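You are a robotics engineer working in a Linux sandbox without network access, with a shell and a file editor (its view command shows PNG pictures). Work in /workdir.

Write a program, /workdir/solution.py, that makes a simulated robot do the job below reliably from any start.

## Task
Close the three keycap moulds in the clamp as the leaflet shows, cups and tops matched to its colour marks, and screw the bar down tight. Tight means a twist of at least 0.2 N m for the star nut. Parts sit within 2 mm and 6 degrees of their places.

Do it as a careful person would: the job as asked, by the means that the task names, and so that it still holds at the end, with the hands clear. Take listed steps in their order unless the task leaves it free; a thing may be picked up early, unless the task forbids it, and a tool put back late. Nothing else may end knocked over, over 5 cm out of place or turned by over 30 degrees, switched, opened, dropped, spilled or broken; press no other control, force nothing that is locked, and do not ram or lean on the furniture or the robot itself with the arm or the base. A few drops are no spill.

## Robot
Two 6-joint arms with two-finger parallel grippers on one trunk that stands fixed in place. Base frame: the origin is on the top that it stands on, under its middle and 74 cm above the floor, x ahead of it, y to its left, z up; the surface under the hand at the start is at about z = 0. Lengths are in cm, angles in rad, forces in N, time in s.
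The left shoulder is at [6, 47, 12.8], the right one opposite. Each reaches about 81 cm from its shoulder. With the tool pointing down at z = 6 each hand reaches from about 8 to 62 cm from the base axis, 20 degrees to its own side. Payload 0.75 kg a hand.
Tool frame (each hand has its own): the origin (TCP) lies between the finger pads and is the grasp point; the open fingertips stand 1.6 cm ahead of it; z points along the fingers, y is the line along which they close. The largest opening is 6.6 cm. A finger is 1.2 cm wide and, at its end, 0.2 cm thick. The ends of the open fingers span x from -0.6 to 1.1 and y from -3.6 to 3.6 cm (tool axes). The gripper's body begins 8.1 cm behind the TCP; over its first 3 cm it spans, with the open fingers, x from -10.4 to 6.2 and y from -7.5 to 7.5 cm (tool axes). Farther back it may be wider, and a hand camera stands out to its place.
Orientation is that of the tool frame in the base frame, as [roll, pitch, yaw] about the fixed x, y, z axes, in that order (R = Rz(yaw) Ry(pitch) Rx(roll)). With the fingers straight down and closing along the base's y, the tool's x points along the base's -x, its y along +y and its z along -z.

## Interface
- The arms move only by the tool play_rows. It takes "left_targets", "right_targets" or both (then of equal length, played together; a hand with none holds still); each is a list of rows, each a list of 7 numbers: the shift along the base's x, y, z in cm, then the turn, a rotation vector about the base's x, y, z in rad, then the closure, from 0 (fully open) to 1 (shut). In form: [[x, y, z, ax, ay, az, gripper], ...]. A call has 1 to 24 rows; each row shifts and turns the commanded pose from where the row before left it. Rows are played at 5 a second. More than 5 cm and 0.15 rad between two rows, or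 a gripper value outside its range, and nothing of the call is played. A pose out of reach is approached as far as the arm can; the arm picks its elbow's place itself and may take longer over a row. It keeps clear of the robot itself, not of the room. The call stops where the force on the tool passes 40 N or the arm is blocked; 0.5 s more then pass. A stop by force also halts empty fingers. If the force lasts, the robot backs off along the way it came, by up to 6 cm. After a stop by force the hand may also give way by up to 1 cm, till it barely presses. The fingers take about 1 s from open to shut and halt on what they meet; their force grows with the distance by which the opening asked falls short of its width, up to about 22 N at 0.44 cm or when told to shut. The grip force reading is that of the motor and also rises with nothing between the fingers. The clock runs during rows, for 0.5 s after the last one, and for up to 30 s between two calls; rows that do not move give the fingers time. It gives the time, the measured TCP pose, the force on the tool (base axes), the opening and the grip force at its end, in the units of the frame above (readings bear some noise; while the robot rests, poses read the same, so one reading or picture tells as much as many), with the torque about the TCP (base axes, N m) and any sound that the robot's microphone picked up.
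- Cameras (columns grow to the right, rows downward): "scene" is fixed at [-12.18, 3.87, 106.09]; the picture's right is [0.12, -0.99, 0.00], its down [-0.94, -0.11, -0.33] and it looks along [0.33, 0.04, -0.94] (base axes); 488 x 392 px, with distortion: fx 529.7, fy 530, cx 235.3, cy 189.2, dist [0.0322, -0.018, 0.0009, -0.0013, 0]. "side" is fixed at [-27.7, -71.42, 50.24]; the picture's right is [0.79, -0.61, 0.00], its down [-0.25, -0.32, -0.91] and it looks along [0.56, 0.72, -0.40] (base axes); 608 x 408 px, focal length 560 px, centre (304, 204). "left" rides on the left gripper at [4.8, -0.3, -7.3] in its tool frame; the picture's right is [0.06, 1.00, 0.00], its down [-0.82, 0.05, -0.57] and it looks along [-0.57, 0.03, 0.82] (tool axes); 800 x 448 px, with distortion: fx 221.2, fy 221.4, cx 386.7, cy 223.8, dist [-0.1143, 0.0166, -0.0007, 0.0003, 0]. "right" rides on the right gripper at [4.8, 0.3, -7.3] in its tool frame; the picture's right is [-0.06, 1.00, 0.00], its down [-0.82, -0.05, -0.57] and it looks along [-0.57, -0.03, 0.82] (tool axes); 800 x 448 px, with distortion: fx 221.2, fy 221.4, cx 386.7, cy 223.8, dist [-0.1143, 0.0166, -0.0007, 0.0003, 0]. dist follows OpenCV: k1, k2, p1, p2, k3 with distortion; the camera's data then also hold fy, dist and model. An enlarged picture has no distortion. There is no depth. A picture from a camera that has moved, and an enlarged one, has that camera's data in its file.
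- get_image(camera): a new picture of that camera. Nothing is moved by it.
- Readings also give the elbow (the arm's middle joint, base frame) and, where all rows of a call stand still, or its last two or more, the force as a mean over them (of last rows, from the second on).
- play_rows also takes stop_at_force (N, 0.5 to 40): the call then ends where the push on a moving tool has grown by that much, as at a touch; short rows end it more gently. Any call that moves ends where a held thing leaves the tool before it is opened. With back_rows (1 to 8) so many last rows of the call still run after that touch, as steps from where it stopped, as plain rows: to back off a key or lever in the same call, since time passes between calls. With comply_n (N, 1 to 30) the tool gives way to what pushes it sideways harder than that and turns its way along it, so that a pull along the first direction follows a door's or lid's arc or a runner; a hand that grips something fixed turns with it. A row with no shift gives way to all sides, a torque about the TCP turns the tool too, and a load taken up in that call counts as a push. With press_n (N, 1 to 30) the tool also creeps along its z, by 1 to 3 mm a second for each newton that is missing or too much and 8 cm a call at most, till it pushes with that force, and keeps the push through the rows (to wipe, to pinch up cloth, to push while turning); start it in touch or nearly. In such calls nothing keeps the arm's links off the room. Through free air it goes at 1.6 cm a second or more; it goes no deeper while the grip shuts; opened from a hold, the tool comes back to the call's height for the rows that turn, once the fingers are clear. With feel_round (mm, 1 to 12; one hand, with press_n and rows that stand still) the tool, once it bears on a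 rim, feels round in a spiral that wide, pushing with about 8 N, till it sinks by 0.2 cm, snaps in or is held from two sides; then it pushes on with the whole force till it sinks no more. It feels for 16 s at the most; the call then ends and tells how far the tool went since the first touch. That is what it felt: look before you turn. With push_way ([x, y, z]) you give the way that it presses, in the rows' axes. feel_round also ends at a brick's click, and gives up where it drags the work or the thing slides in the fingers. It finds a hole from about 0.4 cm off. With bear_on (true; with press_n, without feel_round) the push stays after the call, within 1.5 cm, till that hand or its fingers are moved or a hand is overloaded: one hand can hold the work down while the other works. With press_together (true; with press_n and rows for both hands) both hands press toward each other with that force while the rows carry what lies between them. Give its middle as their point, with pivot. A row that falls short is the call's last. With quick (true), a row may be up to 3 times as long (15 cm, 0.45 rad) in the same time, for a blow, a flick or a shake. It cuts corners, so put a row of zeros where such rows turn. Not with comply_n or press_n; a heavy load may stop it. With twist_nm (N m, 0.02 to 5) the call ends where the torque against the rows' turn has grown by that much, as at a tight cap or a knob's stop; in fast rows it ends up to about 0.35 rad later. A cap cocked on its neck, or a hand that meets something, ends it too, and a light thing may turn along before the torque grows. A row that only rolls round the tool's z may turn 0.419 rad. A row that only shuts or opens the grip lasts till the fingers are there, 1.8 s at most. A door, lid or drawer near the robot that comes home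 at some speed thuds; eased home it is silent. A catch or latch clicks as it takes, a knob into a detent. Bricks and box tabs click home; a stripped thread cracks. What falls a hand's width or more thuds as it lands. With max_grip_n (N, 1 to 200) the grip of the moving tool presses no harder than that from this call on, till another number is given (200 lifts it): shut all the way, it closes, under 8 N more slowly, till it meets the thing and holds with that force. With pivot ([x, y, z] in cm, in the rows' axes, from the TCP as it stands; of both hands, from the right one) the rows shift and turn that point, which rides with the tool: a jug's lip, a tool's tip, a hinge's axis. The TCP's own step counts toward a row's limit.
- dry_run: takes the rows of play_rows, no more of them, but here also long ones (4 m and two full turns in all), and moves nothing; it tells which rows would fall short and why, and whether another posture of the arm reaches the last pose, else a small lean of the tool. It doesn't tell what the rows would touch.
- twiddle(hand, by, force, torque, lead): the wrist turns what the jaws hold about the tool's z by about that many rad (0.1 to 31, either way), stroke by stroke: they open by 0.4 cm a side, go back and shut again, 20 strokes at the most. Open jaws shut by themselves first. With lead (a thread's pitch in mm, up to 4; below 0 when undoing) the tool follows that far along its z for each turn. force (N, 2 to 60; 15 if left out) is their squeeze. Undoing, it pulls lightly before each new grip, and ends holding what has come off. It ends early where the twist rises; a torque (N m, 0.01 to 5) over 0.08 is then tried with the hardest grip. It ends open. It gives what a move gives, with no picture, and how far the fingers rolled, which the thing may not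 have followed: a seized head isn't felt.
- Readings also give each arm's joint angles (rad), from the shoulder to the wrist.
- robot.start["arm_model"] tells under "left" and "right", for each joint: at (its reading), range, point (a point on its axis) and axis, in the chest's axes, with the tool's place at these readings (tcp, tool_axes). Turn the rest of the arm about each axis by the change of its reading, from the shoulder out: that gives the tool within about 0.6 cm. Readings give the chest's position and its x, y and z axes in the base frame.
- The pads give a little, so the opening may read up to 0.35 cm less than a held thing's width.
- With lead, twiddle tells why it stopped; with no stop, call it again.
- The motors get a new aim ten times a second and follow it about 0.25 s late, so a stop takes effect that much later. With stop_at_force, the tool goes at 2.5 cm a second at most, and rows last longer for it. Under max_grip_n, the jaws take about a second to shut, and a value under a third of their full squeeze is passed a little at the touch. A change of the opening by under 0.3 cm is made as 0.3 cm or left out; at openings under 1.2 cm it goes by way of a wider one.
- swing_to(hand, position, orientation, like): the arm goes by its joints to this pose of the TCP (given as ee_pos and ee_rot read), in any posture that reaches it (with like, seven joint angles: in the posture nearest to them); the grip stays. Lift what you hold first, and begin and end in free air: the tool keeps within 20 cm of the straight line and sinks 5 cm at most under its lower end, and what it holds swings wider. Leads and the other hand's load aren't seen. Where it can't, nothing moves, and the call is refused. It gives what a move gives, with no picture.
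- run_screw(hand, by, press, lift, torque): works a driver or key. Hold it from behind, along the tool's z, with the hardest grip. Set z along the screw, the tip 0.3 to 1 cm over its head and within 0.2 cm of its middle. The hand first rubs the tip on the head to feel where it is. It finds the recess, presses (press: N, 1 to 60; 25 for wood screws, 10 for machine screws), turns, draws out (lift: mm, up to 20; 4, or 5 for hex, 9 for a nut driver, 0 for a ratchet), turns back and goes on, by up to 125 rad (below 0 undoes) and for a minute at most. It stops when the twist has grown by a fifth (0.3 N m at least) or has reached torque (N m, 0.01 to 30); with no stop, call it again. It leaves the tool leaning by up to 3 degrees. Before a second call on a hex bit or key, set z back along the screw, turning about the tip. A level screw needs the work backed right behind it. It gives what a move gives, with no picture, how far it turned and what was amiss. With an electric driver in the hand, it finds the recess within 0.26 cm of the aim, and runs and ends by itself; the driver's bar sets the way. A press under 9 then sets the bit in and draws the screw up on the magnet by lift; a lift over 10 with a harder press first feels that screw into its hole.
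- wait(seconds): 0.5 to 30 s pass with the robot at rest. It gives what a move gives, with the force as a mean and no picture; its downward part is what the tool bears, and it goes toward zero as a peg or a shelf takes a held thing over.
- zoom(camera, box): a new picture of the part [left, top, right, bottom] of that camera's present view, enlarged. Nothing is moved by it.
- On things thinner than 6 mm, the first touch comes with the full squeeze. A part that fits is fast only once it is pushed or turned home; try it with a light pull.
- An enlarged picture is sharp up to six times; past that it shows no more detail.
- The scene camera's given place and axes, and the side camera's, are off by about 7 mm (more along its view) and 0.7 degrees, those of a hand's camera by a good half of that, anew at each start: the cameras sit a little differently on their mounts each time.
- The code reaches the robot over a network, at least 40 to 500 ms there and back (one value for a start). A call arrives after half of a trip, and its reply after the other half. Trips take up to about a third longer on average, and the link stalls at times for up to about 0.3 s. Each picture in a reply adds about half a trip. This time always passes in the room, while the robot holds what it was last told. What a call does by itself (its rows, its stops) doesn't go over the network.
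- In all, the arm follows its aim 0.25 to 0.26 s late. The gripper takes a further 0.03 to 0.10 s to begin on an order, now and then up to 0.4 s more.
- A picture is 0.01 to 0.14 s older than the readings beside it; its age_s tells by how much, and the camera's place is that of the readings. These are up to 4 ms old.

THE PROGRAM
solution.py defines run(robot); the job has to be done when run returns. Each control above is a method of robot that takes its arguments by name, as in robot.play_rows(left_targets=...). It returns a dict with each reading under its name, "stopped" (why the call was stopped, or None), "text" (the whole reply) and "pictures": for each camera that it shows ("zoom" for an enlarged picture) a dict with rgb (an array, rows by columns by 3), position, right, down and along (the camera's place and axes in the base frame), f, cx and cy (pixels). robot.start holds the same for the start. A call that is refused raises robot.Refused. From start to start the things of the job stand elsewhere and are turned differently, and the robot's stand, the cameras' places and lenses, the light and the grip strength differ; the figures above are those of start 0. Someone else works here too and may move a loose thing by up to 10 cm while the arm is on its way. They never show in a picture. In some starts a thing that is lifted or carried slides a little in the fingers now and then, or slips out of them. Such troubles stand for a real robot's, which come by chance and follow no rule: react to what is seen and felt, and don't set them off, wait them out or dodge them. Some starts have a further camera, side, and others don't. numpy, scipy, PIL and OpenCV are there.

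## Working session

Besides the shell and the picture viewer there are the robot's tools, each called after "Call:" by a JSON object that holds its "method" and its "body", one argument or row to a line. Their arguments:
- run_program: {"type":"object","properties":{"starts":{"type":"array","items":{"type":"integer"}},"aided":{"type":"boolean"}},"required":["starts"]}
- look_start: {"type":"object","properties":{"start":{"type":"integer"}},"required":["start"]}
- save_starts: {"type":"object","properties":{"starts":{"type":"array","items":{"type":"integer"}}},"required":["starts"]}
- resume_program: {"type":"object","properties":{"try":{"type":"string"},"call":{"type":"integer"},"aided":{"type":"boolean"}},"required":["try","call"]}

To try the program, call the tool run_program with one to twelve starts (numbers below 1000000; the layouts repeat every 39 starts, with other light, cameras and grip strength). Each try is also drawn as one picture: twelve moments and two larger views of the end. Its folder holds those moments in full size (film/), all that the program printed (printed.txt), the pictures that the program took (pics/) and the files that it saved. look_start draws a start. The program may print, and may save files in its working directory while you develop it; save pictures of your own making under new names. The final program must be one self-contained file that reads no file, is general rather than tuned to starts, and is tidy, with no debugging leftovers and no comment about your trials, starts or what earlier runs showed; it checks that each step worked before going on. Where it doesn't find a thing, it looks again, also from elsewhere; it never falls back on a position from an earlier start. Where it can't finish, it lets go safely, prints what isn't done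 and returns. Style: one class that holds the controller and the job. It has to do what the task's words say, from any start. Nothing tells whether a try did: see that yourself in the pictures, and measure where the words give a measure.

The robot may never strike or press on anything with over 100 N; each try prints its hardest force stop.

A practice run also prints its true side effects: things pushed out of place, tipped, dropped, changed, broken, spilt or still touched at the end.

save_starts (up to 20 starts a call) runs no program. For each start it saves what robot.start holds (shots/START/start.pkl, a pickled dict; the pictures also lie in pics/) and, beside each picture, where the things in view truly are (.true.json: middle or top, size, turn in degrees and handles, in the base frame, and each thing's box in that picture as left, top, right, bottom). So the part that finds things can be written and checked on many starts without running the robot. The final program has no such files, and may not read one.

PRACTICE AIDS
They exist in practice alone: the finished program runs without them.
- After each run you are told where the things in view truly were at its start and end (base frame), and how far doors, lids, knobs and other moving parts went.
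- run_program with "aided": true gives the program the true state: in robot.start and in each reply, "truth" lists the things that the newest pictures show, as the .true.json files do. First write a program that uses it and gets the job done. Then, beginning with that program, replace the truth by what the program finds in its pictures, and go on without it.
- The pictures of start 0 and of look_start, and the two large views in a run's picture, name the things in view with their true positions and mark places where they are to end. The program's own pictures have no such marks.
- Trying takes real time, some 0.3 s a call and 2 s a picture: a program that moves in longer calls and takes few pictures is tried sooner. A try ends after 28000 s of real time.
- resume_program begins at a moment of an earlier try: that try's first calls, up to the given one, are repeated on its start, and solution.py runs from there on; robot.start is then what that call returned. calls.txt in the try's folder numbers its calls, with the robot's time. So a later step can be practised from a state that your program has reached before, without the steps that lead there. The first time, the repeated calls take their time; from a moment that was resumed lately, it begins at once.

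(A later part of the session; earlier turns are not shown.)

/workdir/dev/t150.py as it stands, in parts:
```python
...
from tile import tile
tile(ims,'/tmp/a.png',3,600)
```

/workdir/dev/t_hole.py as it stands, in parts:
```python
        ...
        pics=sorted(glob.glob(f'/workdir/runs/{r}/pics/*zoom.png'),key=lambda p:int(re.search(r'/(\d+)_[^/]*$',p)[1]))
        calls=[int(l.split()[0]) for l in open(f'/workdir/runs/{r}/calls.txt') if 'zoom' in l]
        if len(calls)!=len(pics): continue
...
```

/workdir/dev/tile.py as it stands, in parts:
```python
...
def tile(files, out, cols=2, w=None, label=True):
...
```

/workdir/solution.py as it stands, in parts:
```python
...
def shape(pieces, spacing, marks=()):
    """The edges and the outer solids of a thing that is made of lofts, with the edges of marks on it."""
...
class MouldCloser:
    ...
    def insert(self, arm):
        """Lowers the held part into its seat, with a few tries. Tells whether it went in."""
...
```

Call:
{"method": "run_program", "body": {
  "starts": [219,181,182,183,184,185,186,187,188,191,193,194]
}}

```text
start 219: the program ran to its end; ended at 1891 s after 1472 calls; force stops 0; side effects: none; picture: runs/085_start219/film.png
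truly, at the start (base frame, cm): mould clamp middle [26.6, 1.6, 3.5], turned -95.0 degrees; mould cup middle [8.1, -9.9, 1.4], turned 27.0 degrees; mould cup middle [28.5, 33.5, 1.4], turned -159.0 degrees; mould cup middle [9.1, 1.9, 1.4], turned -170.0 degrees; stem core middle [37.9, 1.5, 1.2], turned -16.0 degrees; stem core middle [18.3, 11.5, 1.2], turned -50.0 degrees; stem core middle [9.5, -24.4, 1.2], turned -27.0 degrees; mould top middle [20.6, 21.1, 0.8], turned -8.0 degrees; mould top middle [46.5, -14.4, 0.8], turned -111.0 degrees; mould top middle [11.0, -32.6, 0.8], turned -114.0 degrees; pressure bar middle [39.7, -29.7, 0.5], turned 148.0 degrees; star nut middle [37.6, 24.8, 0.7], turned -38.0 degrees; star nut middle [15.1, -0.3, 0.7], turned -67.0 degrees; mould leaflet middle [54.2, 13.9, 13.3], turned -92.0 degrees
truly, at the end (base frame, cm): mould clamp middle [26.0, 1.7, 3.5], turned -93.0 degrees; mould cup middle [26.0, 1.6, 2.2], turned 87.0 degrees; mould cup middle [25.7, -4.3, 2.2], turned -93.0 degrees; mould cup middle [26.3, 7.6, 2.2], turned -93.0 degrees; stem core middle [26.3, 7.7, 3.1], turned 87.0 degrees; stem core middle [25.9, 1.7, 3.1], turned -93.0 degrees; stem core middle [25.7, -4.2, 3.1], turned -3.0 degrees; mould top middle [25.6, -4.2, 3.8], turned 87.0 degrees; mould top middle [26.3, 7.7, 3.8], turned 87.0 degrees; mould top middle [25.9, 1.7, 3.8], turned -93.0 degrees; pressure bar middle [26.0, 1.7, 5.1], turned -93.0 degrees; star nut middle [26.5, 11.9, 6.2], turned -81.0 degrees; star nut middle [25.5, -8.5, 6.3], turned -127.0 degrees; pad switch middle [19.8, 54.7, 0.8], turned -91.0 degrees; pad switch middle [24.6, 54.7, 0.8], turned -84.0 degrees; pad switch middle [19.8, 59.5, 0.8], turned -96.0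 degrees
Trying again: the fingers have not got round the cup.
Trying again: the cup is not where it was.
Trying again: the fingers have not got round the top.
The moulds are closed and both nuts are tight.

start 181: the program ran to its end; ended at 1396 s after 1130 calls; force stops 0; side effects: none; picture: runs/085_start181/film.png
truly, at the start (base frame, cm): mould clamp middle [26.4, 2.0, 3.5], turned -89.0 degrees; mould cup middle [14.9, 17.2, 1.4], turned 75.0 degrees; mould cup middle [9.4, 7.8, 1.4], turned 62.0 degrees; mould cup middle [16.2, 28.7, 1.4], turned 41.0 degrees; stem core middle [19.1, -0.3, 1.2], turned -83.0 degrees; stem core middle [25.7, -13.6, 1.2], turned -104.0 degrees; stem core middle [29.3, -22.4, 1.2], turned 130.0 degrees; mould top middle [16.9, -13.6, 0.8], turned 112.0 degrees; mould top middle [42.8, -4.8, 0.8], turned -28.0 degrees; mould top middle [17.1, -25.1, 0.8], turned -157.0 degrees; pressure bar middle [34.8, 1.7, 0.5], turned -90.0 degrees; star nut middle [23.9, 29.9, 0.7], turned 162.0 degrees; star nut middle [14.0, -4.2, 0.7], turned 59.0 degrees; mould leaflet middle [48.5, 21.8, 13.3], turned -88.0 degrees; volume knob middle [34.2, 45.1, 0.8], turned -90.0 degrees; pad keycap middle [29.4, 45.1, 0.6], turned -88.0 degrees
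truly, at the end (base frame, cm): mould clamp middle [25.6, 1.9, 3.5], turned -92.0 degrees; mould cup middle [25.7, 1.9, 2.2], turned 88.0 degrees; mould cup middle [25.4, -4.1, 2.2], turned 88.0 degrees; mould cup middle [25.9, 7.9, 2.2], turned 88.0 degrees; stem core middle [25.9, 7.9, 3.1], turned -92.0 degrees; stem core middle [25.4, -4.1, 3.1], turned -92.0 degrees; stem core middle [25.7, 1.9, 3.1], turned 178.0 degrees; mould top middle [25.4, -4.1, 3.8], turned 89.0 degrees; mould top middle [25.9, 7.9, 3.8], turned -92.0 degrees; mould top middle [25.7, 1.9, 3.8], turned -92.0 degrees; pressure bar middle [25.6, 1.8, 5.1], turned -92.0 degrees; star nut middle [26.0, 12.1, 6.2], turned -33.0 degrees; star nut middle [25.2, -8.3, 6.2], turned 52.0 degrees; pad switch middle [19.8, 54.7, 0.8], turned -91.0 degrees; pad switch middle [19.8, 59.5, 0.8], turned -96.0 degrees; pad switch middle [24.6, 54.7, 0.8], turned -84.0 degrees
The moulds are closed and both nuts are tight.

start 182: the program ran to its end; ended at 1702 s after 1362 calls; force stops 0; side effects: none; picture: runs/085_start182/film.png
truly, at the start (base frame, cm): mould clamp middle [24.9, 9.7, 3.5], turned -85.0 degrees; mould cup middle [13.3, 34.9, 1.4], turned -23.0 degrees; mould cup middle [13.7, 10.9, 1.4], turned 114.0 degrees; mould cup middle [42.3, -0.5, 1.4], turned 5.0 degrees; stem core middle [26.0, 34.7, 1.2], turned 119.0 degrees; stem core middle [6.6, 13.3, 1.2], turned -1.0 degrees; stem core middle [9.2, 4.0, 1.2], turned 9.0 degrees; mould top middle [14.1, -5.8, 0.8], turned -122.0 degrees; mould top middle [12.4, -12.2, 0.8], turned -90.0 degrees; mould top middle [30.3, -8.2, 0.8], turned 136.0 degrees; pressure bar middle [34.1, 19.6, 0.5], turned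 -87.0 degrees; star nut middle [3.4, 21.8, 0.7], turned 53.0 degrees; star nut middle [32.6, -21.0, 0.7], turned 81.0 degrees; mould leaflet middle [48.6, 25.6, 13.3], turned -88.0 degrees
truly, at the end (base frame, cm): mould clamp middle [23.3, 10.3, 3.5], turned -93.0 degrees; mould cup middle [23.4, 10.3, 2.2], turned -93.0 degrees; mould cup middle [23.1, 4.3, 2.2], turned 87.0 degrees; mould cup middle [23.7, 16.3, 2.2], turned -93.0 degrees; stem core middle [23.4, 10.3, 3.1], turned 87.0 degrees; stem core middle [23.7, 16.3, 3.1], turned -93.0 degrees; mould top middle [23.1, 4.3, 3.8], turned -93.0 degrees; mould top middle [23.7, 16.3, 3.8], turned 87.0 degrees; mould top middle [23.4, 10.3, 3.8], turned 87.0 degrees; pressure bar middle [23.4, 10.2, 5.1], turned -93.0 degrees; star nut middle [23.9, 20.5, 6.2], turned -66.0 degrees; star nut middle [22.8, 0.1, 6.2], turned 104.0 degrees; pad switch middle [19.8, 55.1, 0.8], turned -94.0 degrees; pad switch middle [24.6, 59.9, 0.8], turned -92.0 degrees; pad switch middle [19.8, 59.9, 0.8], turned -86.0 degrees; pad keycap middle [29.4, 55.1, 0.6], turned -88.0 degrees
The moulds are closed and both nuts are tight.

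start 183: the program ran to its end; ended at 1562 s after 1169 calls; force stops 0; side effects: none; picture: runs/085_start183/film.png
truly, at the start (base frame, cm): mould clamp middle [22.6, -1.8, 3.5], turned -91.0 degrees; mould cup middle [10.8, 10.7, 1.4], turned -46.0 degrees; mould cup middle [15.6, 20.2, 1.4], turned -90.0 degrees; mould cup middle [23.4, 23.4, 1.4], turned 139.0 degrees; stem core middle [11.8, 2.4, 1.2], turned 141.0 degrees; stem core middle [25.9, 17.3, 1.2], turned 19.0 degrees; stem core middle [8.2, -5.1, 1.2], turned 4.0 degrees; mould top middle [32.0, -34.5, 0.8], turned -8.0 degrees; mould top middle [16.1, -18.7, 0.8], turned -2.0 degrees; mould top middle [34.1, -26.2, 0.8], turned -109.0 degrees; pressure bar middle [34.3, 6.9, 0.5], turned -86.0 degrees; star nut middle [33.3, 27.8, 0.7], turned 27.0 degrees; star nut middle [33.8, -11.2, 0.7], turned 122.0 degrees; mould leaflet middle [53.2, 15.9, 13.3], turned -88.0 degrees; volume knob middle [34.2, 45.1, 0.8], turned -90.0 degrees; pad keycap middle [29.4, 45.1, 0.6], turned -88.0 degrees
truly, at the end (base frame, cm): mould clamp middle [21.5, -1.4, 3.5], turned -94.0 degrees; mould cup middle [21.6, -1.4, 2.2], turned -94.0 degrees; mould cup middle [21.1, -7.4, 2.2], turned -94.0 degrees; mould cup middle [22.0, 4.6, 2.2], turned 86.0 degrees; stem core middle [22.0, 4.5, 3.1], turned 86.0 degrees; stem core middle [21.5, -1.4, 3.1], turned -4.0 degrees; stem core middle [21.2, -7.4, 3.1], turned -4.0 degrees; mould top middle [21.2, -7.4, 3.8], turned 86.0 degrees; mould top middle [22.0, 4.5, 3.8], turned -94.0 degrees; mould top middle [21.6, -1.4, 3.8], turned -94.0 degrees; pressure bar middle [21.6, -1.5, 5.1], turned -94.0 degrees; star nut middle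 [22.3, 8.8, 6.2], turned 26.0 degrees; star nut middle [20.8, -11.6, 6.2], turned 107.0 degrees; pad switch middle [19.8, 54.7, 0.8], turned -91.0 degrees; pad switch middle [24.6, 54.7, 0.8], turned -84.0 degrees; pad switch middle [19.8, 59.5, 0.8], turned -96.0 degrees
The moulds are closed and both nuts are tight.

start 184: the program ran to its end; ended at 1607 s after 1223 calls; force stops 0; side effects: none; picture: runs/085_start184/film.png
truly, at the start (base frame, cm): mould clamp middle [26.1, 12.6, 3.5], turned -90.0 degrees; mould cup middle [29.5, 44.1, 1.4], turned 144.0 degrees; mould cup middle [16.2, 9.3, 1.4], turned 133.0 degrees; mould cup middle [14.2, 29.2, 1.4], turned -163.0 degrees; stem core middle [23.8, 31.6, 1.2], turned -147.0 degrees; stem core middle [39.0, -11.1, 1.2], turned 12.0 degrees; stem core middle [15.3, 1.4, 1.2], turned -132.0 degrees; mould top middle [36.0, -20.3, 0.8], turned 106.0 degrees; mould top middle [30.2, -9.2, 0.8], turned -118.0 degrees; mould top middle [23.2, -21.5, 0.8], turned -74.0 degrees; pressure bar middle [33.5, 10.0, 0.5], turned -90.0 degrees; star nut middle [30.5, 32.0, 0.7], turned 92.0 degrees; star nut middle [18.9, -12.3, 0.7], turned 30.0 degrees; mould leaflet middle [47.7, 32.3, 13.3], turned -90.0 degrees; volume knob middle [34.2, 55.1, 0.8], turned -90.0 degrees; pad keycap middle [29.4, 55.1, 0.6], turned -88.0 degrees
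truly, at the end (base frame, cm): mould clamp middle [25.7, 12.8, 3.5], turned -90.0 degrees; mould cup middle [25.6, 12.9, 2.2], turned 90.0 degrees; mould cup middle [25.7, 6.9, 2.2], turned 90.0 degrees; mould cup middle [25.7, 18.8, 2.2], turned 90.0 degrees; stem core middle [25.6, 12.8, 3.1], turned -180.0 degrees; stem core middle [25.8, 6.8, 3.1], turned -90.0 degrees; stem core middle [25.7, 18.8, 3.1], turned -180.0 degrees; mould top middle [25.7, 6.8, 3.8], turned -90.0 degrees; mould top middle [25.7, 18.8, 3.8], turned 90.0 degrees; mould top middle [25.6, 12.8, 3.8], turned 90.0 degrees; pressure bar middle [25.7, 12.8, 5.1], turned 90.0 degrees; star nut middle [25.6, 23.0, 6.3], turned -20.0 degrees; star nut middle [25.7, 2.6, 6.2], turned -19.0 degrees; pad switch middle [19.8, 55.1, 0.8], turned -94.0 degrees; pad switch middle [19.8, 59.9, 0.8], turned -86.0 degrees; pad switch middle [24.6, 59.9, 0.8], turned -92.0 degrees
Trying again: the cup is not where it was.
The moulds are closed and both nuts are tight.

start 185: the program ran to its end; ended at 1533 s after 1198 calls; force stops 0; side effects: none; picture: runs/085_start185/film.png
truly, at the start (base frame, cm): mould clamp middle [26.7, -11.1, 3.5], turned -91.0 degrees; mould cup middle [4.7, -18.3, 1.4], turned 64.0 degrees; mould cup middle [14.1, 14.3, 1.4], turned -29.0 degrees; mould cup middle [23.1, 9.1, 1.4], turned -104.0 degrees; stem core middle [41.8, -25.5, 1.2], turned -69.0 degrees; stem core middle [36.5, -26.7, 1.2], turned 96.0 degrees; stem core middle [17.0, -6.3, 1.2], turned -68.0 degrees; mould top middle [37.1, -37.6, 0.8], turned 25.0 degrees; mould top middle [16.5, -30.3, 0.8], turned 3.0 degrees; mould top middle [10.2, -8.6, 0.8], turned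 113.0 degrees; pressure bar middle [34.0, -10.3, 0.5], turned -91.0 degrees; star nut middle [8.2, 6.7, 0.7], turned -155.0 degrees; star nut middle [18.1, -20.4, 0.7], turned -35.0 degrees; mould leaflet middle [48.5, 4.3, 13.3], turned -89.0 degrees; volume knob middle [34.2, 35.1, 0.8], turned -90.0 degrees; pad keycap middle [29.4, 35.1, 0.6], turned -88.0 degrees
truly, at the end (base frame, cm): mould clamp middle [25.8, -10.6, 3.5], turned -92.0 degrees; mould cup middle [25.8, -10.6, 2.2], turned 88.0 degrees; mould cup middle [25.6, -16.6, 2.2], turned 88.0 degrees; mould cup middle [26.0, -4.6, 2.2], turned 88.0 degrees; stem core middle [26.0, -4.6, 3.1], turned -92.0 degrees; stem core middle [25.8, -10.6, 3.1], turned 178.0 degrees; stem core middle [25.6, -16.6, 3.1], turned -92.0 degrees; mould top middle [25.6, -16.6, 3.8], turned 88.0 degrees; mould top middle [26.0, -4.6, 3.8], turned 88.0 degrees; mould top middle [25.8, -10.6, 3.8], turned -92.0 degrees; pressure bar middle [25.9, -10.7, 5.1], turned -92.0 degrees; star nut middle [26.2, -0.5, 6.2], turned -153.0 degrees; star nut middle [25.4, -20.8, 6.2], turned -98.0 degrees; thumb nut middle [19.8, 59.0, 0.5], turned -90.0 degrees; pad switch middle [19.8, 49.5, 0.8], turned -96.0 degrees; pad switch middle [24.6, 49.5, 0.8], turned -89.0 degrees
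Trying again: the cup is not where it was.
The moulds are closed and both nuts are tight.

start 186: the program ran to its end; ended at 1780 s after 1244 calls; force stops 0; side effects: none; picture: runs/085_start186/film.png
truly, at the start (base frame, cm): mould clamp middle [25.7, 0.6, 3.5], turned -87.0 degrees; mould cup middle [6.7, 7.4, 1.4], turned 63.0 degrees; mould cup middle [24.5, 17.4, 1.4], turned -81.0 degrees; mould cup middle [31.6, 38.3, 1.4], turned -25.0 degrees; stem core middle [14.6, 21.5, 1.2], turned -24.0 degrees; stem core middle [11.3, -13.6, 1.2], turned 32.0 degrees; stem core middle [33.3, -27.0, 1.2], turned -133.0 degrees; mould top middle [44.7, -2.3, 0.8], turned -86.0 degrees; mould top middle [52.1, -9.2, 0.8], turned -134.0 degrees; mould top middle [27.3, -15.5, 0.8], turned 84.0 degrees; pressure bar middle [33.2, 3.1, 0.5], turned -88.0 degrees; star nut middle [20.4, 30.5, 0.7], turned 162.0 degrees; star nut middle [45.3, -26.9, 0.7], turned 136.0 degrees; mould leaflet middle [48.0, 25.3, 13.3], turned -95.0 degrees
truly, at the end (base frame, cm): mould clamp middle [24.8, 0.7, 3.5], turned -89.0 degrees; mould cup middle [24.9, 0.8, 2.2], turned -89.0 degrees; mould cup middle [24.9, -5.2, 2.2], turned 91.0 degrees; mould cup middle [24.8, 6.8, 2.2], turned -89.0 degrees; stem core middle [24.8, 6.8, 3.1], turned 1.0 degrees; stem core middle [24.9, 0.7, 3.1], turned -179.0 degrees; stem core middle [25.0, -5.3, 3.1], turned -89.0 degrees; mould top middle [24.9, -5.3, 3.8], turned 91.0 degrees; mould top middle [24.8, 6.8, 3.8], turned -89.0 degrees; mould top middle [24.9, 0.7, 3.8], turned 91.0 degrees; pressure bar middle [24.9, 0.7, 5.1], turned -89.0 degrees; star nut middle [24.7, 10.9, 6.2], turned 89.0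 degrees; star nut middle [25.0, -9.5, 6.2], turned 147.0 degrees; pad switch middle [24.6, 54.9, 0.8], turned -92.0 degrees; pad switch middle [19.8, 54.9, 0.8], turned -86.0 degrees; pad switch middle [24.6, 59.7, 0.8], turned -84.0 degrees
Trying again: the core is not where it was.
The moulds are closed and both nuts are tight.

start 187: the program ran to its end; ended at 1761 s after 1256 calls; force stops 0; side effects: none; picture: runs/085_start187/film.png
truly, at the start (base frame, cm): mould clamp middle [24.7, -3.3, 3.5], turned -89.0 degrees; mould cup middle [15.9, 14.8, 1.4], turned -105.0 degrees; mould cup middle [28.6, 16.4, 1.4], turned -12.0 degrees; mould cup middle [28.1, 26.2, 1.4], turned -102.0 degrees; stem core middle [15.6, -12.1, 1.2], turned -127.0 degrees; stem core middle [13.0, -1.6, 1.2], turned 82.0 degrees; stem core middle [36.6, -26.2, 1.2], turned -47.0 degrees; mould top middle [10.0, 5.4, 0.8], turned 134.0 degrees; mould top middle [23.9, -22.2, 0.8], turned -171.0 degrees; mould top middle [42.9, -7.4, 0.8], turned -141.0 degrees; pressure bar middle [33.2, -1.8, 0.5], turned -82.0 degrees; star nut middle [12.2, 25.5, 0.7], turned 172.0 degrees; star nut middle [29.9, -27.5, 0.7], turned 68.0 degrees; mould leaflet middle [49.2, 20.3, 13.3], turned -89.0 degrees; volume knob middle [34.2, 45.1, 0.8], turned -90.0 degrees; pad keycap middle [29.4, 45.1, 0.6], turned -88.0 degrees
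truly, at the end (base frame, cm): mould clamp middle [24.0, -2.8, 3.5], turned -90.0 degrees; mould cup middle [24.0, -2.9, 2.2], turned -90.0 degrees; mould cup middle [24.0, -8.8, 2.2], turned -90.0 degrees; mould cup middle [24.0, 3.2, 2.2], turned -90.0 degrees; stem core middle [24.0, -2.9, 3.1], turned -90.0 degrees; stem core middle [24.0, 3.1, 3.1], turned 0.0 degrees; stem core middle [24.1, -8.9, 3.1], turned 0.0 degrees; mould top middle [24.0, -8.9, 3.8], turned 90.0 degrees; mould top middle [24.0, 3.1, 3.8], turned 90.0 degrees; mould top middle [24.0, -2.9, 3.8], turned -90.0 degrees; pressure bar middle [24.0, -2.9, 5.1], turned -90.0 degrees; star nut middle [24.0, 7.4, 6.2], turned 143.0 degrees; star nut middle [24.0, -13.0, 6.2], turned 30.0 degrees; pad switch middle [19.8, 54.7, 0.8], turned -91.0 degrees; pad switch middle [24.6, 54.7, 0.8], turned -84.0 degrees; pad switch middle [19.8, 59.5, 0.8], turned -96.0 degrees
Trying again: the cup is not where it was.
The moulds are closed and both nuts are tight.

start 188: the program ran to its end; ended at 1629 s after 1153 calls; force stops 0; side effects: none; picture: runs/085_start188/film.png
truly, at the start (base frame, cm): mould clamp middle [26.0, 3.1, 3.5], turned -89.0 degrees; mould cup middle [34.5, 31.3, 1.4], turned 37.0 degrees; mould cup middle [35.2, 15.8, 1.4], turned -4.0 degrees; mould cup middle [27.0, 40.3, 1.4], turned -139.0 degrees; stem core middle [7.3, 7.3, 1.2], turned -77.0 degrees; stem core middle [15.9, 30.6, 1.2], turned 116.0 degrees; stem core middle [14.6, -9.1, 1.2], turned -83.0 degrees; mould top middle [46.4, -16.9, 0.8], turned 2.0 degrees; mould top middle [25.6, -29.1, 0.8], turned -18.0 degrees; mould top middle [7.0, -10.4, 0.8], turned 133.0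 degrees; pressure bar middle [33.2, -1.6, 0.5], turned -89.0 degrees; star nut middle [13.5, 1.7, 0.7], turned -107.0 degrees; star nut middle [39.2, -9.2, 0.7], turned -71.0 degrees; mould leaflet middle [50.4, 25.4, 13.3], turned -90.0 degrees; volume knob middle [34.2, 50.1, 0.8], turned -90.0 degrees; pad keycap middle [29.4, 50.1, 0.6], turned -88.0 degrees
truly, at the end (base frame, cm): mould clamp middle [25.4, 3.5, 3.5], turned -90.0 degrees; mould cup middle [25.4, 3.5, 2.2], turned 90.0 degrees; mould cup middle [25.4, -2.5, 2.2], turned -90.0 degrees; mould cup middle [25.4, 9.5, 2.2], turned 90.0 degrees; stem core middle [25.4, 3.5, 3.1], turned 90.0 degrees; stem core middle [25.4, -2.5, 3.1], turned -90.0 degrees; mould top middle [25.4, -2.5, 3.8], turned 90.0 degrees; mould top middle [25.4, 9.5, 3.8], turned 90.0 degrees; mould top middle [25.5, 3.5, 3.8], turned -90.0 degrees; pressure bar middle [25.4, 3.4, 5.1], turned -90.0 degrees; star nut middle [25.4, 13.7, 6.2], turned 90.0 degrees; star nut middle [25.4, -6.7, 6.2], turned -5.0 degrees; pad switch middle [24.6, 54.9, 0.8], turned -92.0 degrees; pad switch middle [19.8, 54.9, 0.8], turned -86.0 degrees; pad switch middle [24.6, 59.7, 0.8], turned -84.0 degrees; pad switch middle [19.8, 59.7, 0.8], turned -91.0 degrees
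Trying again: the fingers have not got round the top.
The moulds are closed and both nuts are tight.

start 191: the program ran to its end; ended at 1597 s after 1301 calls; force stops 0; side effects: none; picture: runs/085_start191/film.png
truly, at the start (base frame, cm): mould clamp middle [22.0, -14.0, 3.5], turned -90.0 degrees; mould cup middle [27.1, 2.6, 1.4], turned -94.0 degrees; mould cup middle [11.8, -6.9, 1.4], turned -36.0 degrees; mould cup middle [16.7, 21.2, 1.4], turned 100.0 degrees; stem core middle [30.0, -12.3, 1.2], turned 67.0 degrees; stem core middle [38.4, -13.3, 1.2], turned 17.0 degrees; stem core middle [13.2, 14.3, 1.2], turned -129.0 degrees; mould top middle [22.3, -37.7, 0.8], turned 77.0 degrees; mould top middle [29.5, -30.5, 0.8], turned -14.0 degrees; mould top middle [3.9, -14.3, 0.8], turned -104.0 degrees; pressure bar middle [42.0, -37.5, 0.5], turned 91.0 degrees; star nut middle [24.3, 12.8, 0.7], turned 24.0 degrees; star nut middle [29.4, -22.6, 0.7], turned -166.0 degrees; mould leaflet middle [48.4, 15.0, 13.3], turned -92.0 degrees; volume knob middle [34.2, 35.1, 0.8], turned -90.0 degrees; pad keycap middle [29.4, 35.1, 0.6], turned -88.0 degrees
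truly, at the end (base frame, cm): mould clamp middle [21.1, -14.1, 3.5], turned -90.0 degrees; mould cup middle [21.1, -14.1, 2.2], turned 90.0 degrees; mould cup middle [21.2, -20.0, 2.2], turned 90.0 degrees; mould cup middle [21.1, -8.1, 2.2], turned 90.0 degrees; stem core middle [21.1, -8.1, 3.1], turned 90.0 degrees; stem core middle [21.1, -14.1, 3.1], turned 180.0 degrees; stem core middle [21.2, -20.0, 3.1], turned -90.0 degrees; mould top middle [21.2, -20.0, 3.8], turned 90.0 degrees; mould top middle [21.1, -8.1, 3.8], turned -90.0 degrees; mould top middle [21.1, -14.1, 3.8], turned 90.0 degrees; pressure bar middle [21.1, -14.0, 5.1], turned 90.0 degrees; star nut middle [21.1, -3.9, 6.2], turned -83.0 degrees; star nut middle [21.2, -24.3, 6.3], turned 44.0 degrees; thumb nut middle [19.8, 59.0, 0.5], turned -90.0 degrees; pad switch middle [24.6, 49.5, 0.8], turned -89.0 degrees; pad switch middle [19.8, 49.5, 0.8], turned -96.0 degrees
Trying again: the core is not where it was.
The moulds are closed and both nuts are tight.

start 193: the program ran to its end; ended at 1865 s after 1249 calls; force stops 0; side effects: none; picture: runs/085_start193/film.png
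truly, at the start (base frame, cm): mould clamp middle [22.9, -1.2, 3.5], turned -98.0 degrees; mould cup middle [6.9, 17.4, 1.4], turned 29.0 degrees; mould cup middle [28.4, 32.4, 1.4], turned -168.0 degrees; mould cup middle [25.5, 18.1, 1.4], turned -72.0 degrees; stem core middle [11.6, -7.8, 1.2], turned -104.0 degrees; stem core middle [10.8, -33.4, 1.2], turned 9.0 degrees; stem core middle [32.9, 16.1, 1.2], turned 99.0 degrees; mould top middle [21.3, -19.1, 0.8], turned 141.0 degrees; mould top middle [40.6, -20.8, 0.8], turned -176.0 degrees; mould top middle [11.4, 1.1, 0.8], turned 94.0 degrees; pressure bar middle [33.6, 1.1, 0.5], turned -96.0 degrees; star nut middle [18.2, 17.9, 0.7], turned -36.0 degrees; star nut middle [10.7, -27.9, 0.7], turned -49.0 degrees; mould leaflet middle [53.5, 15.6, 13.3], turned -93.0 degrees; volume knob middle [34.2, 45.1, 0.8], turned -90.0 degrees; pad keycap middle [29.4, 45.1, 0.6], turned -88.0 degrees
truly, at the end (base frame, cm): mould clamp middle [22.0, -1.1, 3.5], turned -98.0 degrees; mould cup middle [22.0, -1.2, 2.2], turned 82.0 degrees; mould cup middle [21.2, -7.0, 2.2], turned -98.0 degrees; mould cup middle [22.9, 4.8, 2.2], turned -98.0 degrees; stem core middle [21.2, -7.0, 3.1], turned -8.0 degrees; stem core middle [22.9, 4.8, 3.1], turned -98.0 degrees; stem core middle [22.0, -1.1, 3.1], turned -8.0 degrees; mould top middle [21.2, -7.0, 3.8], turned 82.0 degrees; mould top middle [22.8, 4.8, 3.8], turned -98.0 degrees; mould top middle [22.0, -1.1, 3.8], turned 82.0 degrees; pressure bar middle [22.0, -1.0, 5.1], turned -98.0 degrees; star nut middle [23.5, 9.0, 6.2], turned -92.0 degrees; star nut middle [20.6, -11.2, 6.3], turned -146.0 degrees; pad switch middle [19.8, 54.7, 0.8], turned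 -91.0 degrees; pad switch middle [24.6, 54.7, 0.8], turned -84.0 degrees; pad switch middle [19.8, 59.5, 0.8], turned -96.0 degrees
The moulds are closed and both nuts are tight.

start 194: the program ran to its end; ended at 1387 s after 1081 calls; force stops 0; side effects: none; picture: runs/085_start194/film.png
truly, at the start (base frame, cm): mould clamp middle [25.0, -1.1, 3.5], turned -89.0 degrees; mould cup middle [9.3, 8.3, 1.4], turned 146.0 degrees; mould cup middle [23.5, 16.7, 1.4], turned 55.0 degrees; mould cup middle [25.9, 24.1, 1.4], turned 60.0 degrees; stem core middle [14.5, 24.7, 1.2], turned 180.0 degrees; stem core middle [17.2, -14.6, 1.2], turned -8.0 degrees; stem core middle [35.1, 17.7, 1.2], turned 54.0 degrees; mould top middle [26.4, -24.6, 0.8], turned 125.0 degrees; mould top middle [14.8, -4.8, 0.8], turned -150.0 degrees; mould top middle [38.1, -21.4, 0.8], turned -167.0 degrees; pressure bar middle [33.1, -4.3, 0.5], turned -91.0 degrees; star nut middle [35.9, 36.9, 0.7], turned 104.0 degrees; star nut middle [31.5, -31.5, 0.7], turned -167.0 degrees; mould leaflet middle [51.7, 16.4, 13.3], turned -82.0 degrees; volume knob middle [34.2, 45.1, 0.8], turned -90.0 degrees; pad keycap middle [29.4, 45.1, 0.6], turned -88.0 degrees
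truly, at the end (base frame, cm): mould clamp middle [24.3, -1.3, 3.5], turned -91.0 degrees; mould cup middle [24.3, -1.3, 2.2], turned 89.0 degrees; mould cup middle [24.2, -7.3, 2.2], turned -91.0 degrees; mould cup middle [24.4, 4.7, 2.2], turned 89.0 degrees; stem core middle [24.4, 4.8, 3.1], turned 179.0 degrees; stem core middle [24.1, -7.3, 3.1], turned -1.0 degrees; stem core middle [24.3, -1.3, 3.1], turned 89.0 degrees; mould top middle [24.1, -7.3, 3.8], turned 89.0 degrees; mould top middle [24.4, 4.7, 3.8], turned -91.0 degrees; mould top middle [24.3, -1.3, 3.8], turned -91.0 degrees; pressure bar middle [24.3, -1.2, 5.1], turned -91.0 degrees; star nut middle [24.5, 8.9, 6.2], turned -131.0 degrees; star nut middle [24.1, -11.5, 6.3], turned -93.0 degrees; pad switch middle [19.8, 54.7, 0.8], turned -91.0 degrees; pad switch middle [24.6, 54.7, 0.8], turned -84.0 degrees; pad switch middle [19.8, 59.5, 0.8], turned -96.0 degrees
The moulds are closed and both nuts are tight.
```

```bash
cd /workdir && cmp solution.py final_v5.py && cmp solution.py runs/085_start194/solution.py && echo same && python3 - <<'E'
import glob,json,cv2,numpy as np,sys
sys.path.insert(0,'dev'); from tile import tile
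start={219:(26.6,1.6,-95),181:(26.4,2,-89),182:(24.9,9.7,-85),183:(22.6,-1.8,-91),184:(26.1,12.6,-90),185:(26.7,-11.1,-91),186:(25.7,.6,-87),187:(24.7,-3.3,-89),188:(26,3.1,-89),191:(22,-14,-90),193:(22.9,-1.2,-98),194:(25,-1.1,-89)}
ims=[]
for n in start:
    d=f'runs/085_start{n}'
    calls=[l.split() for l in open(d+'/calls.txt')]
    z=[int(c[0]) for c in calls if c[3]=='zoom']; p=sorted(glob.glob(d+'/pics/*_zoom.png'),key=lambda f:int(f.split('/')[-1].split('_')[0]))
    k=[i for i in range(1,len(z)-5) if z[i+4]-z[i]==4 and z[i]-z[i-1]>1 and z[i+5]-z[i+4]>1]
    im=cv2.imread(p[k[-1]])[:,230:600]; im2=cv2.imread(p[k[-2]])[:,200:570]
    im=np.hstack([im2[:,60:300],im[:,60:300]]).copy(); cv2.putText(im,str(n),(4,440),0,0.8,(0,0,255),2); ims.append(im)
tile(ims,'/tmp/a.png',4,420)
ims=[]
for n in start:
    f=sorted(glob.glob(f'runs/085_start{n}/film/*.png'))[-1]; im=cv2.imread(f); h,w=im.shape[:2]
    im=cv2.resize(im[int(h*.2):int(h*.75),int(w*.2):int(w*.75)],(420,336),interpolation=cv2.INTER_CUBIC); cv2.putText(im,str(n),(4,330),0,0.8,(0,0,255),2); ims.append(im)
tile(ims,'/tmp/b.png',4,420)
E
```

```text
same
```

View /tmp/a.png

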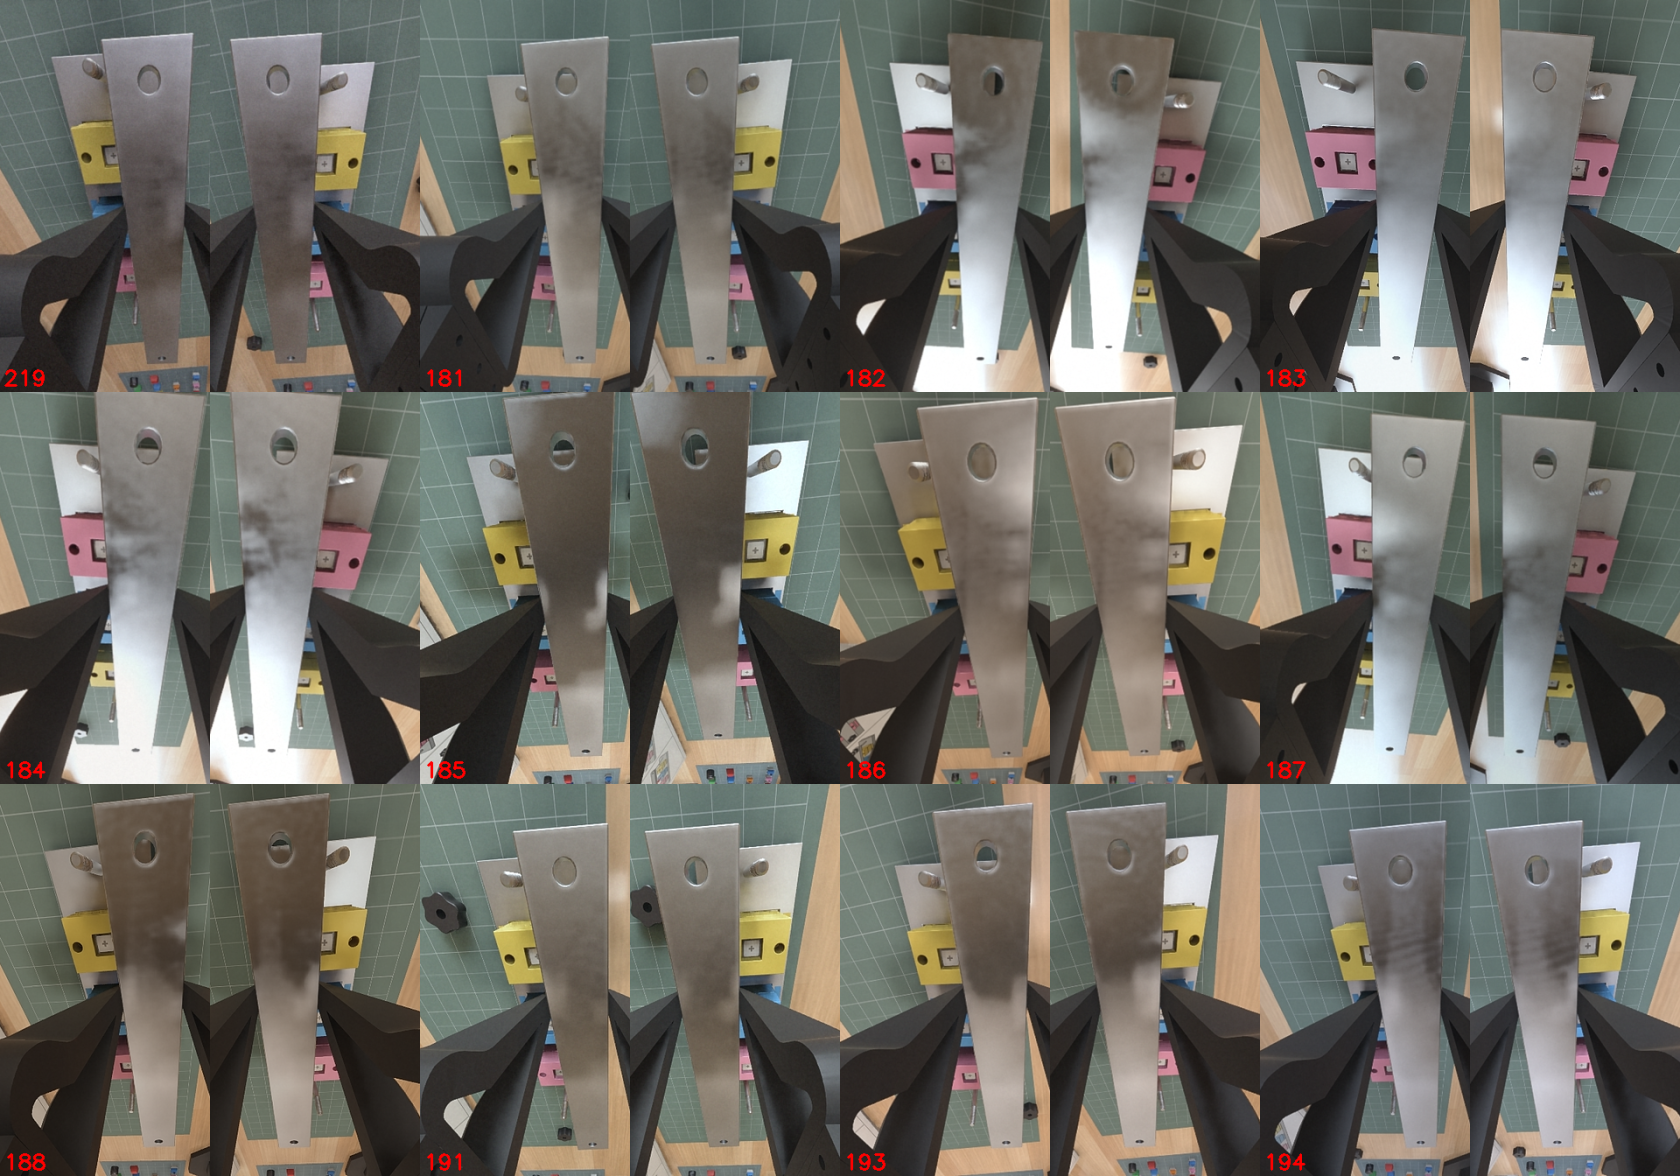

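View /tmp/b.png

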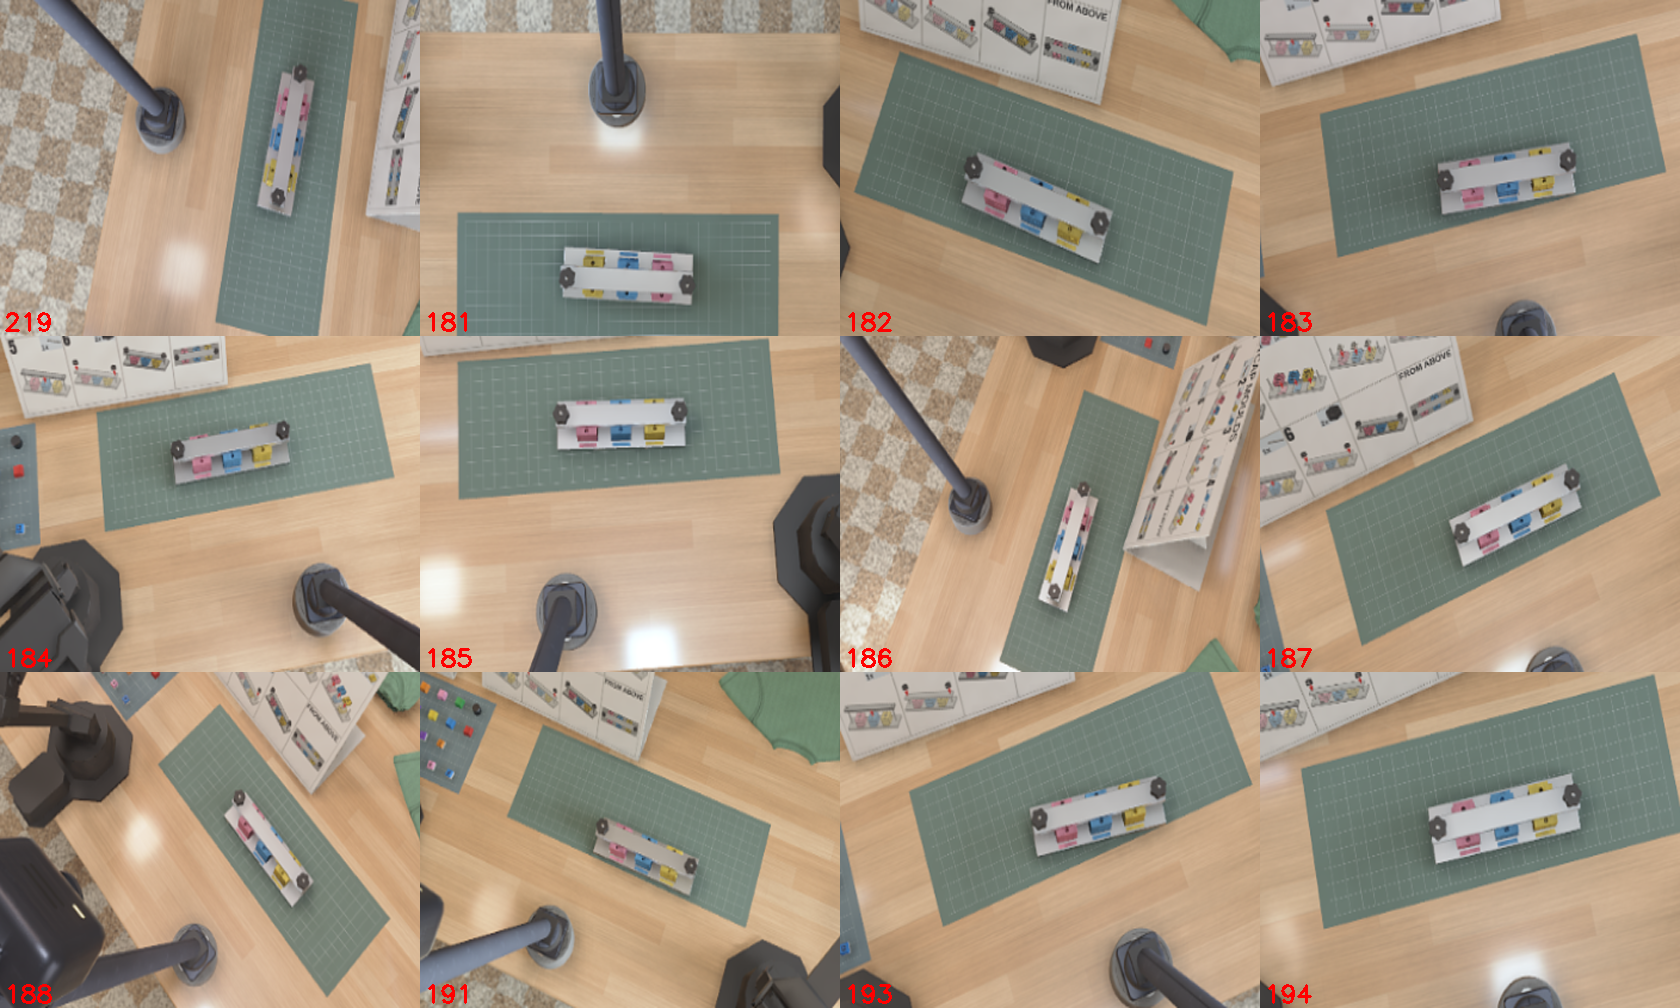

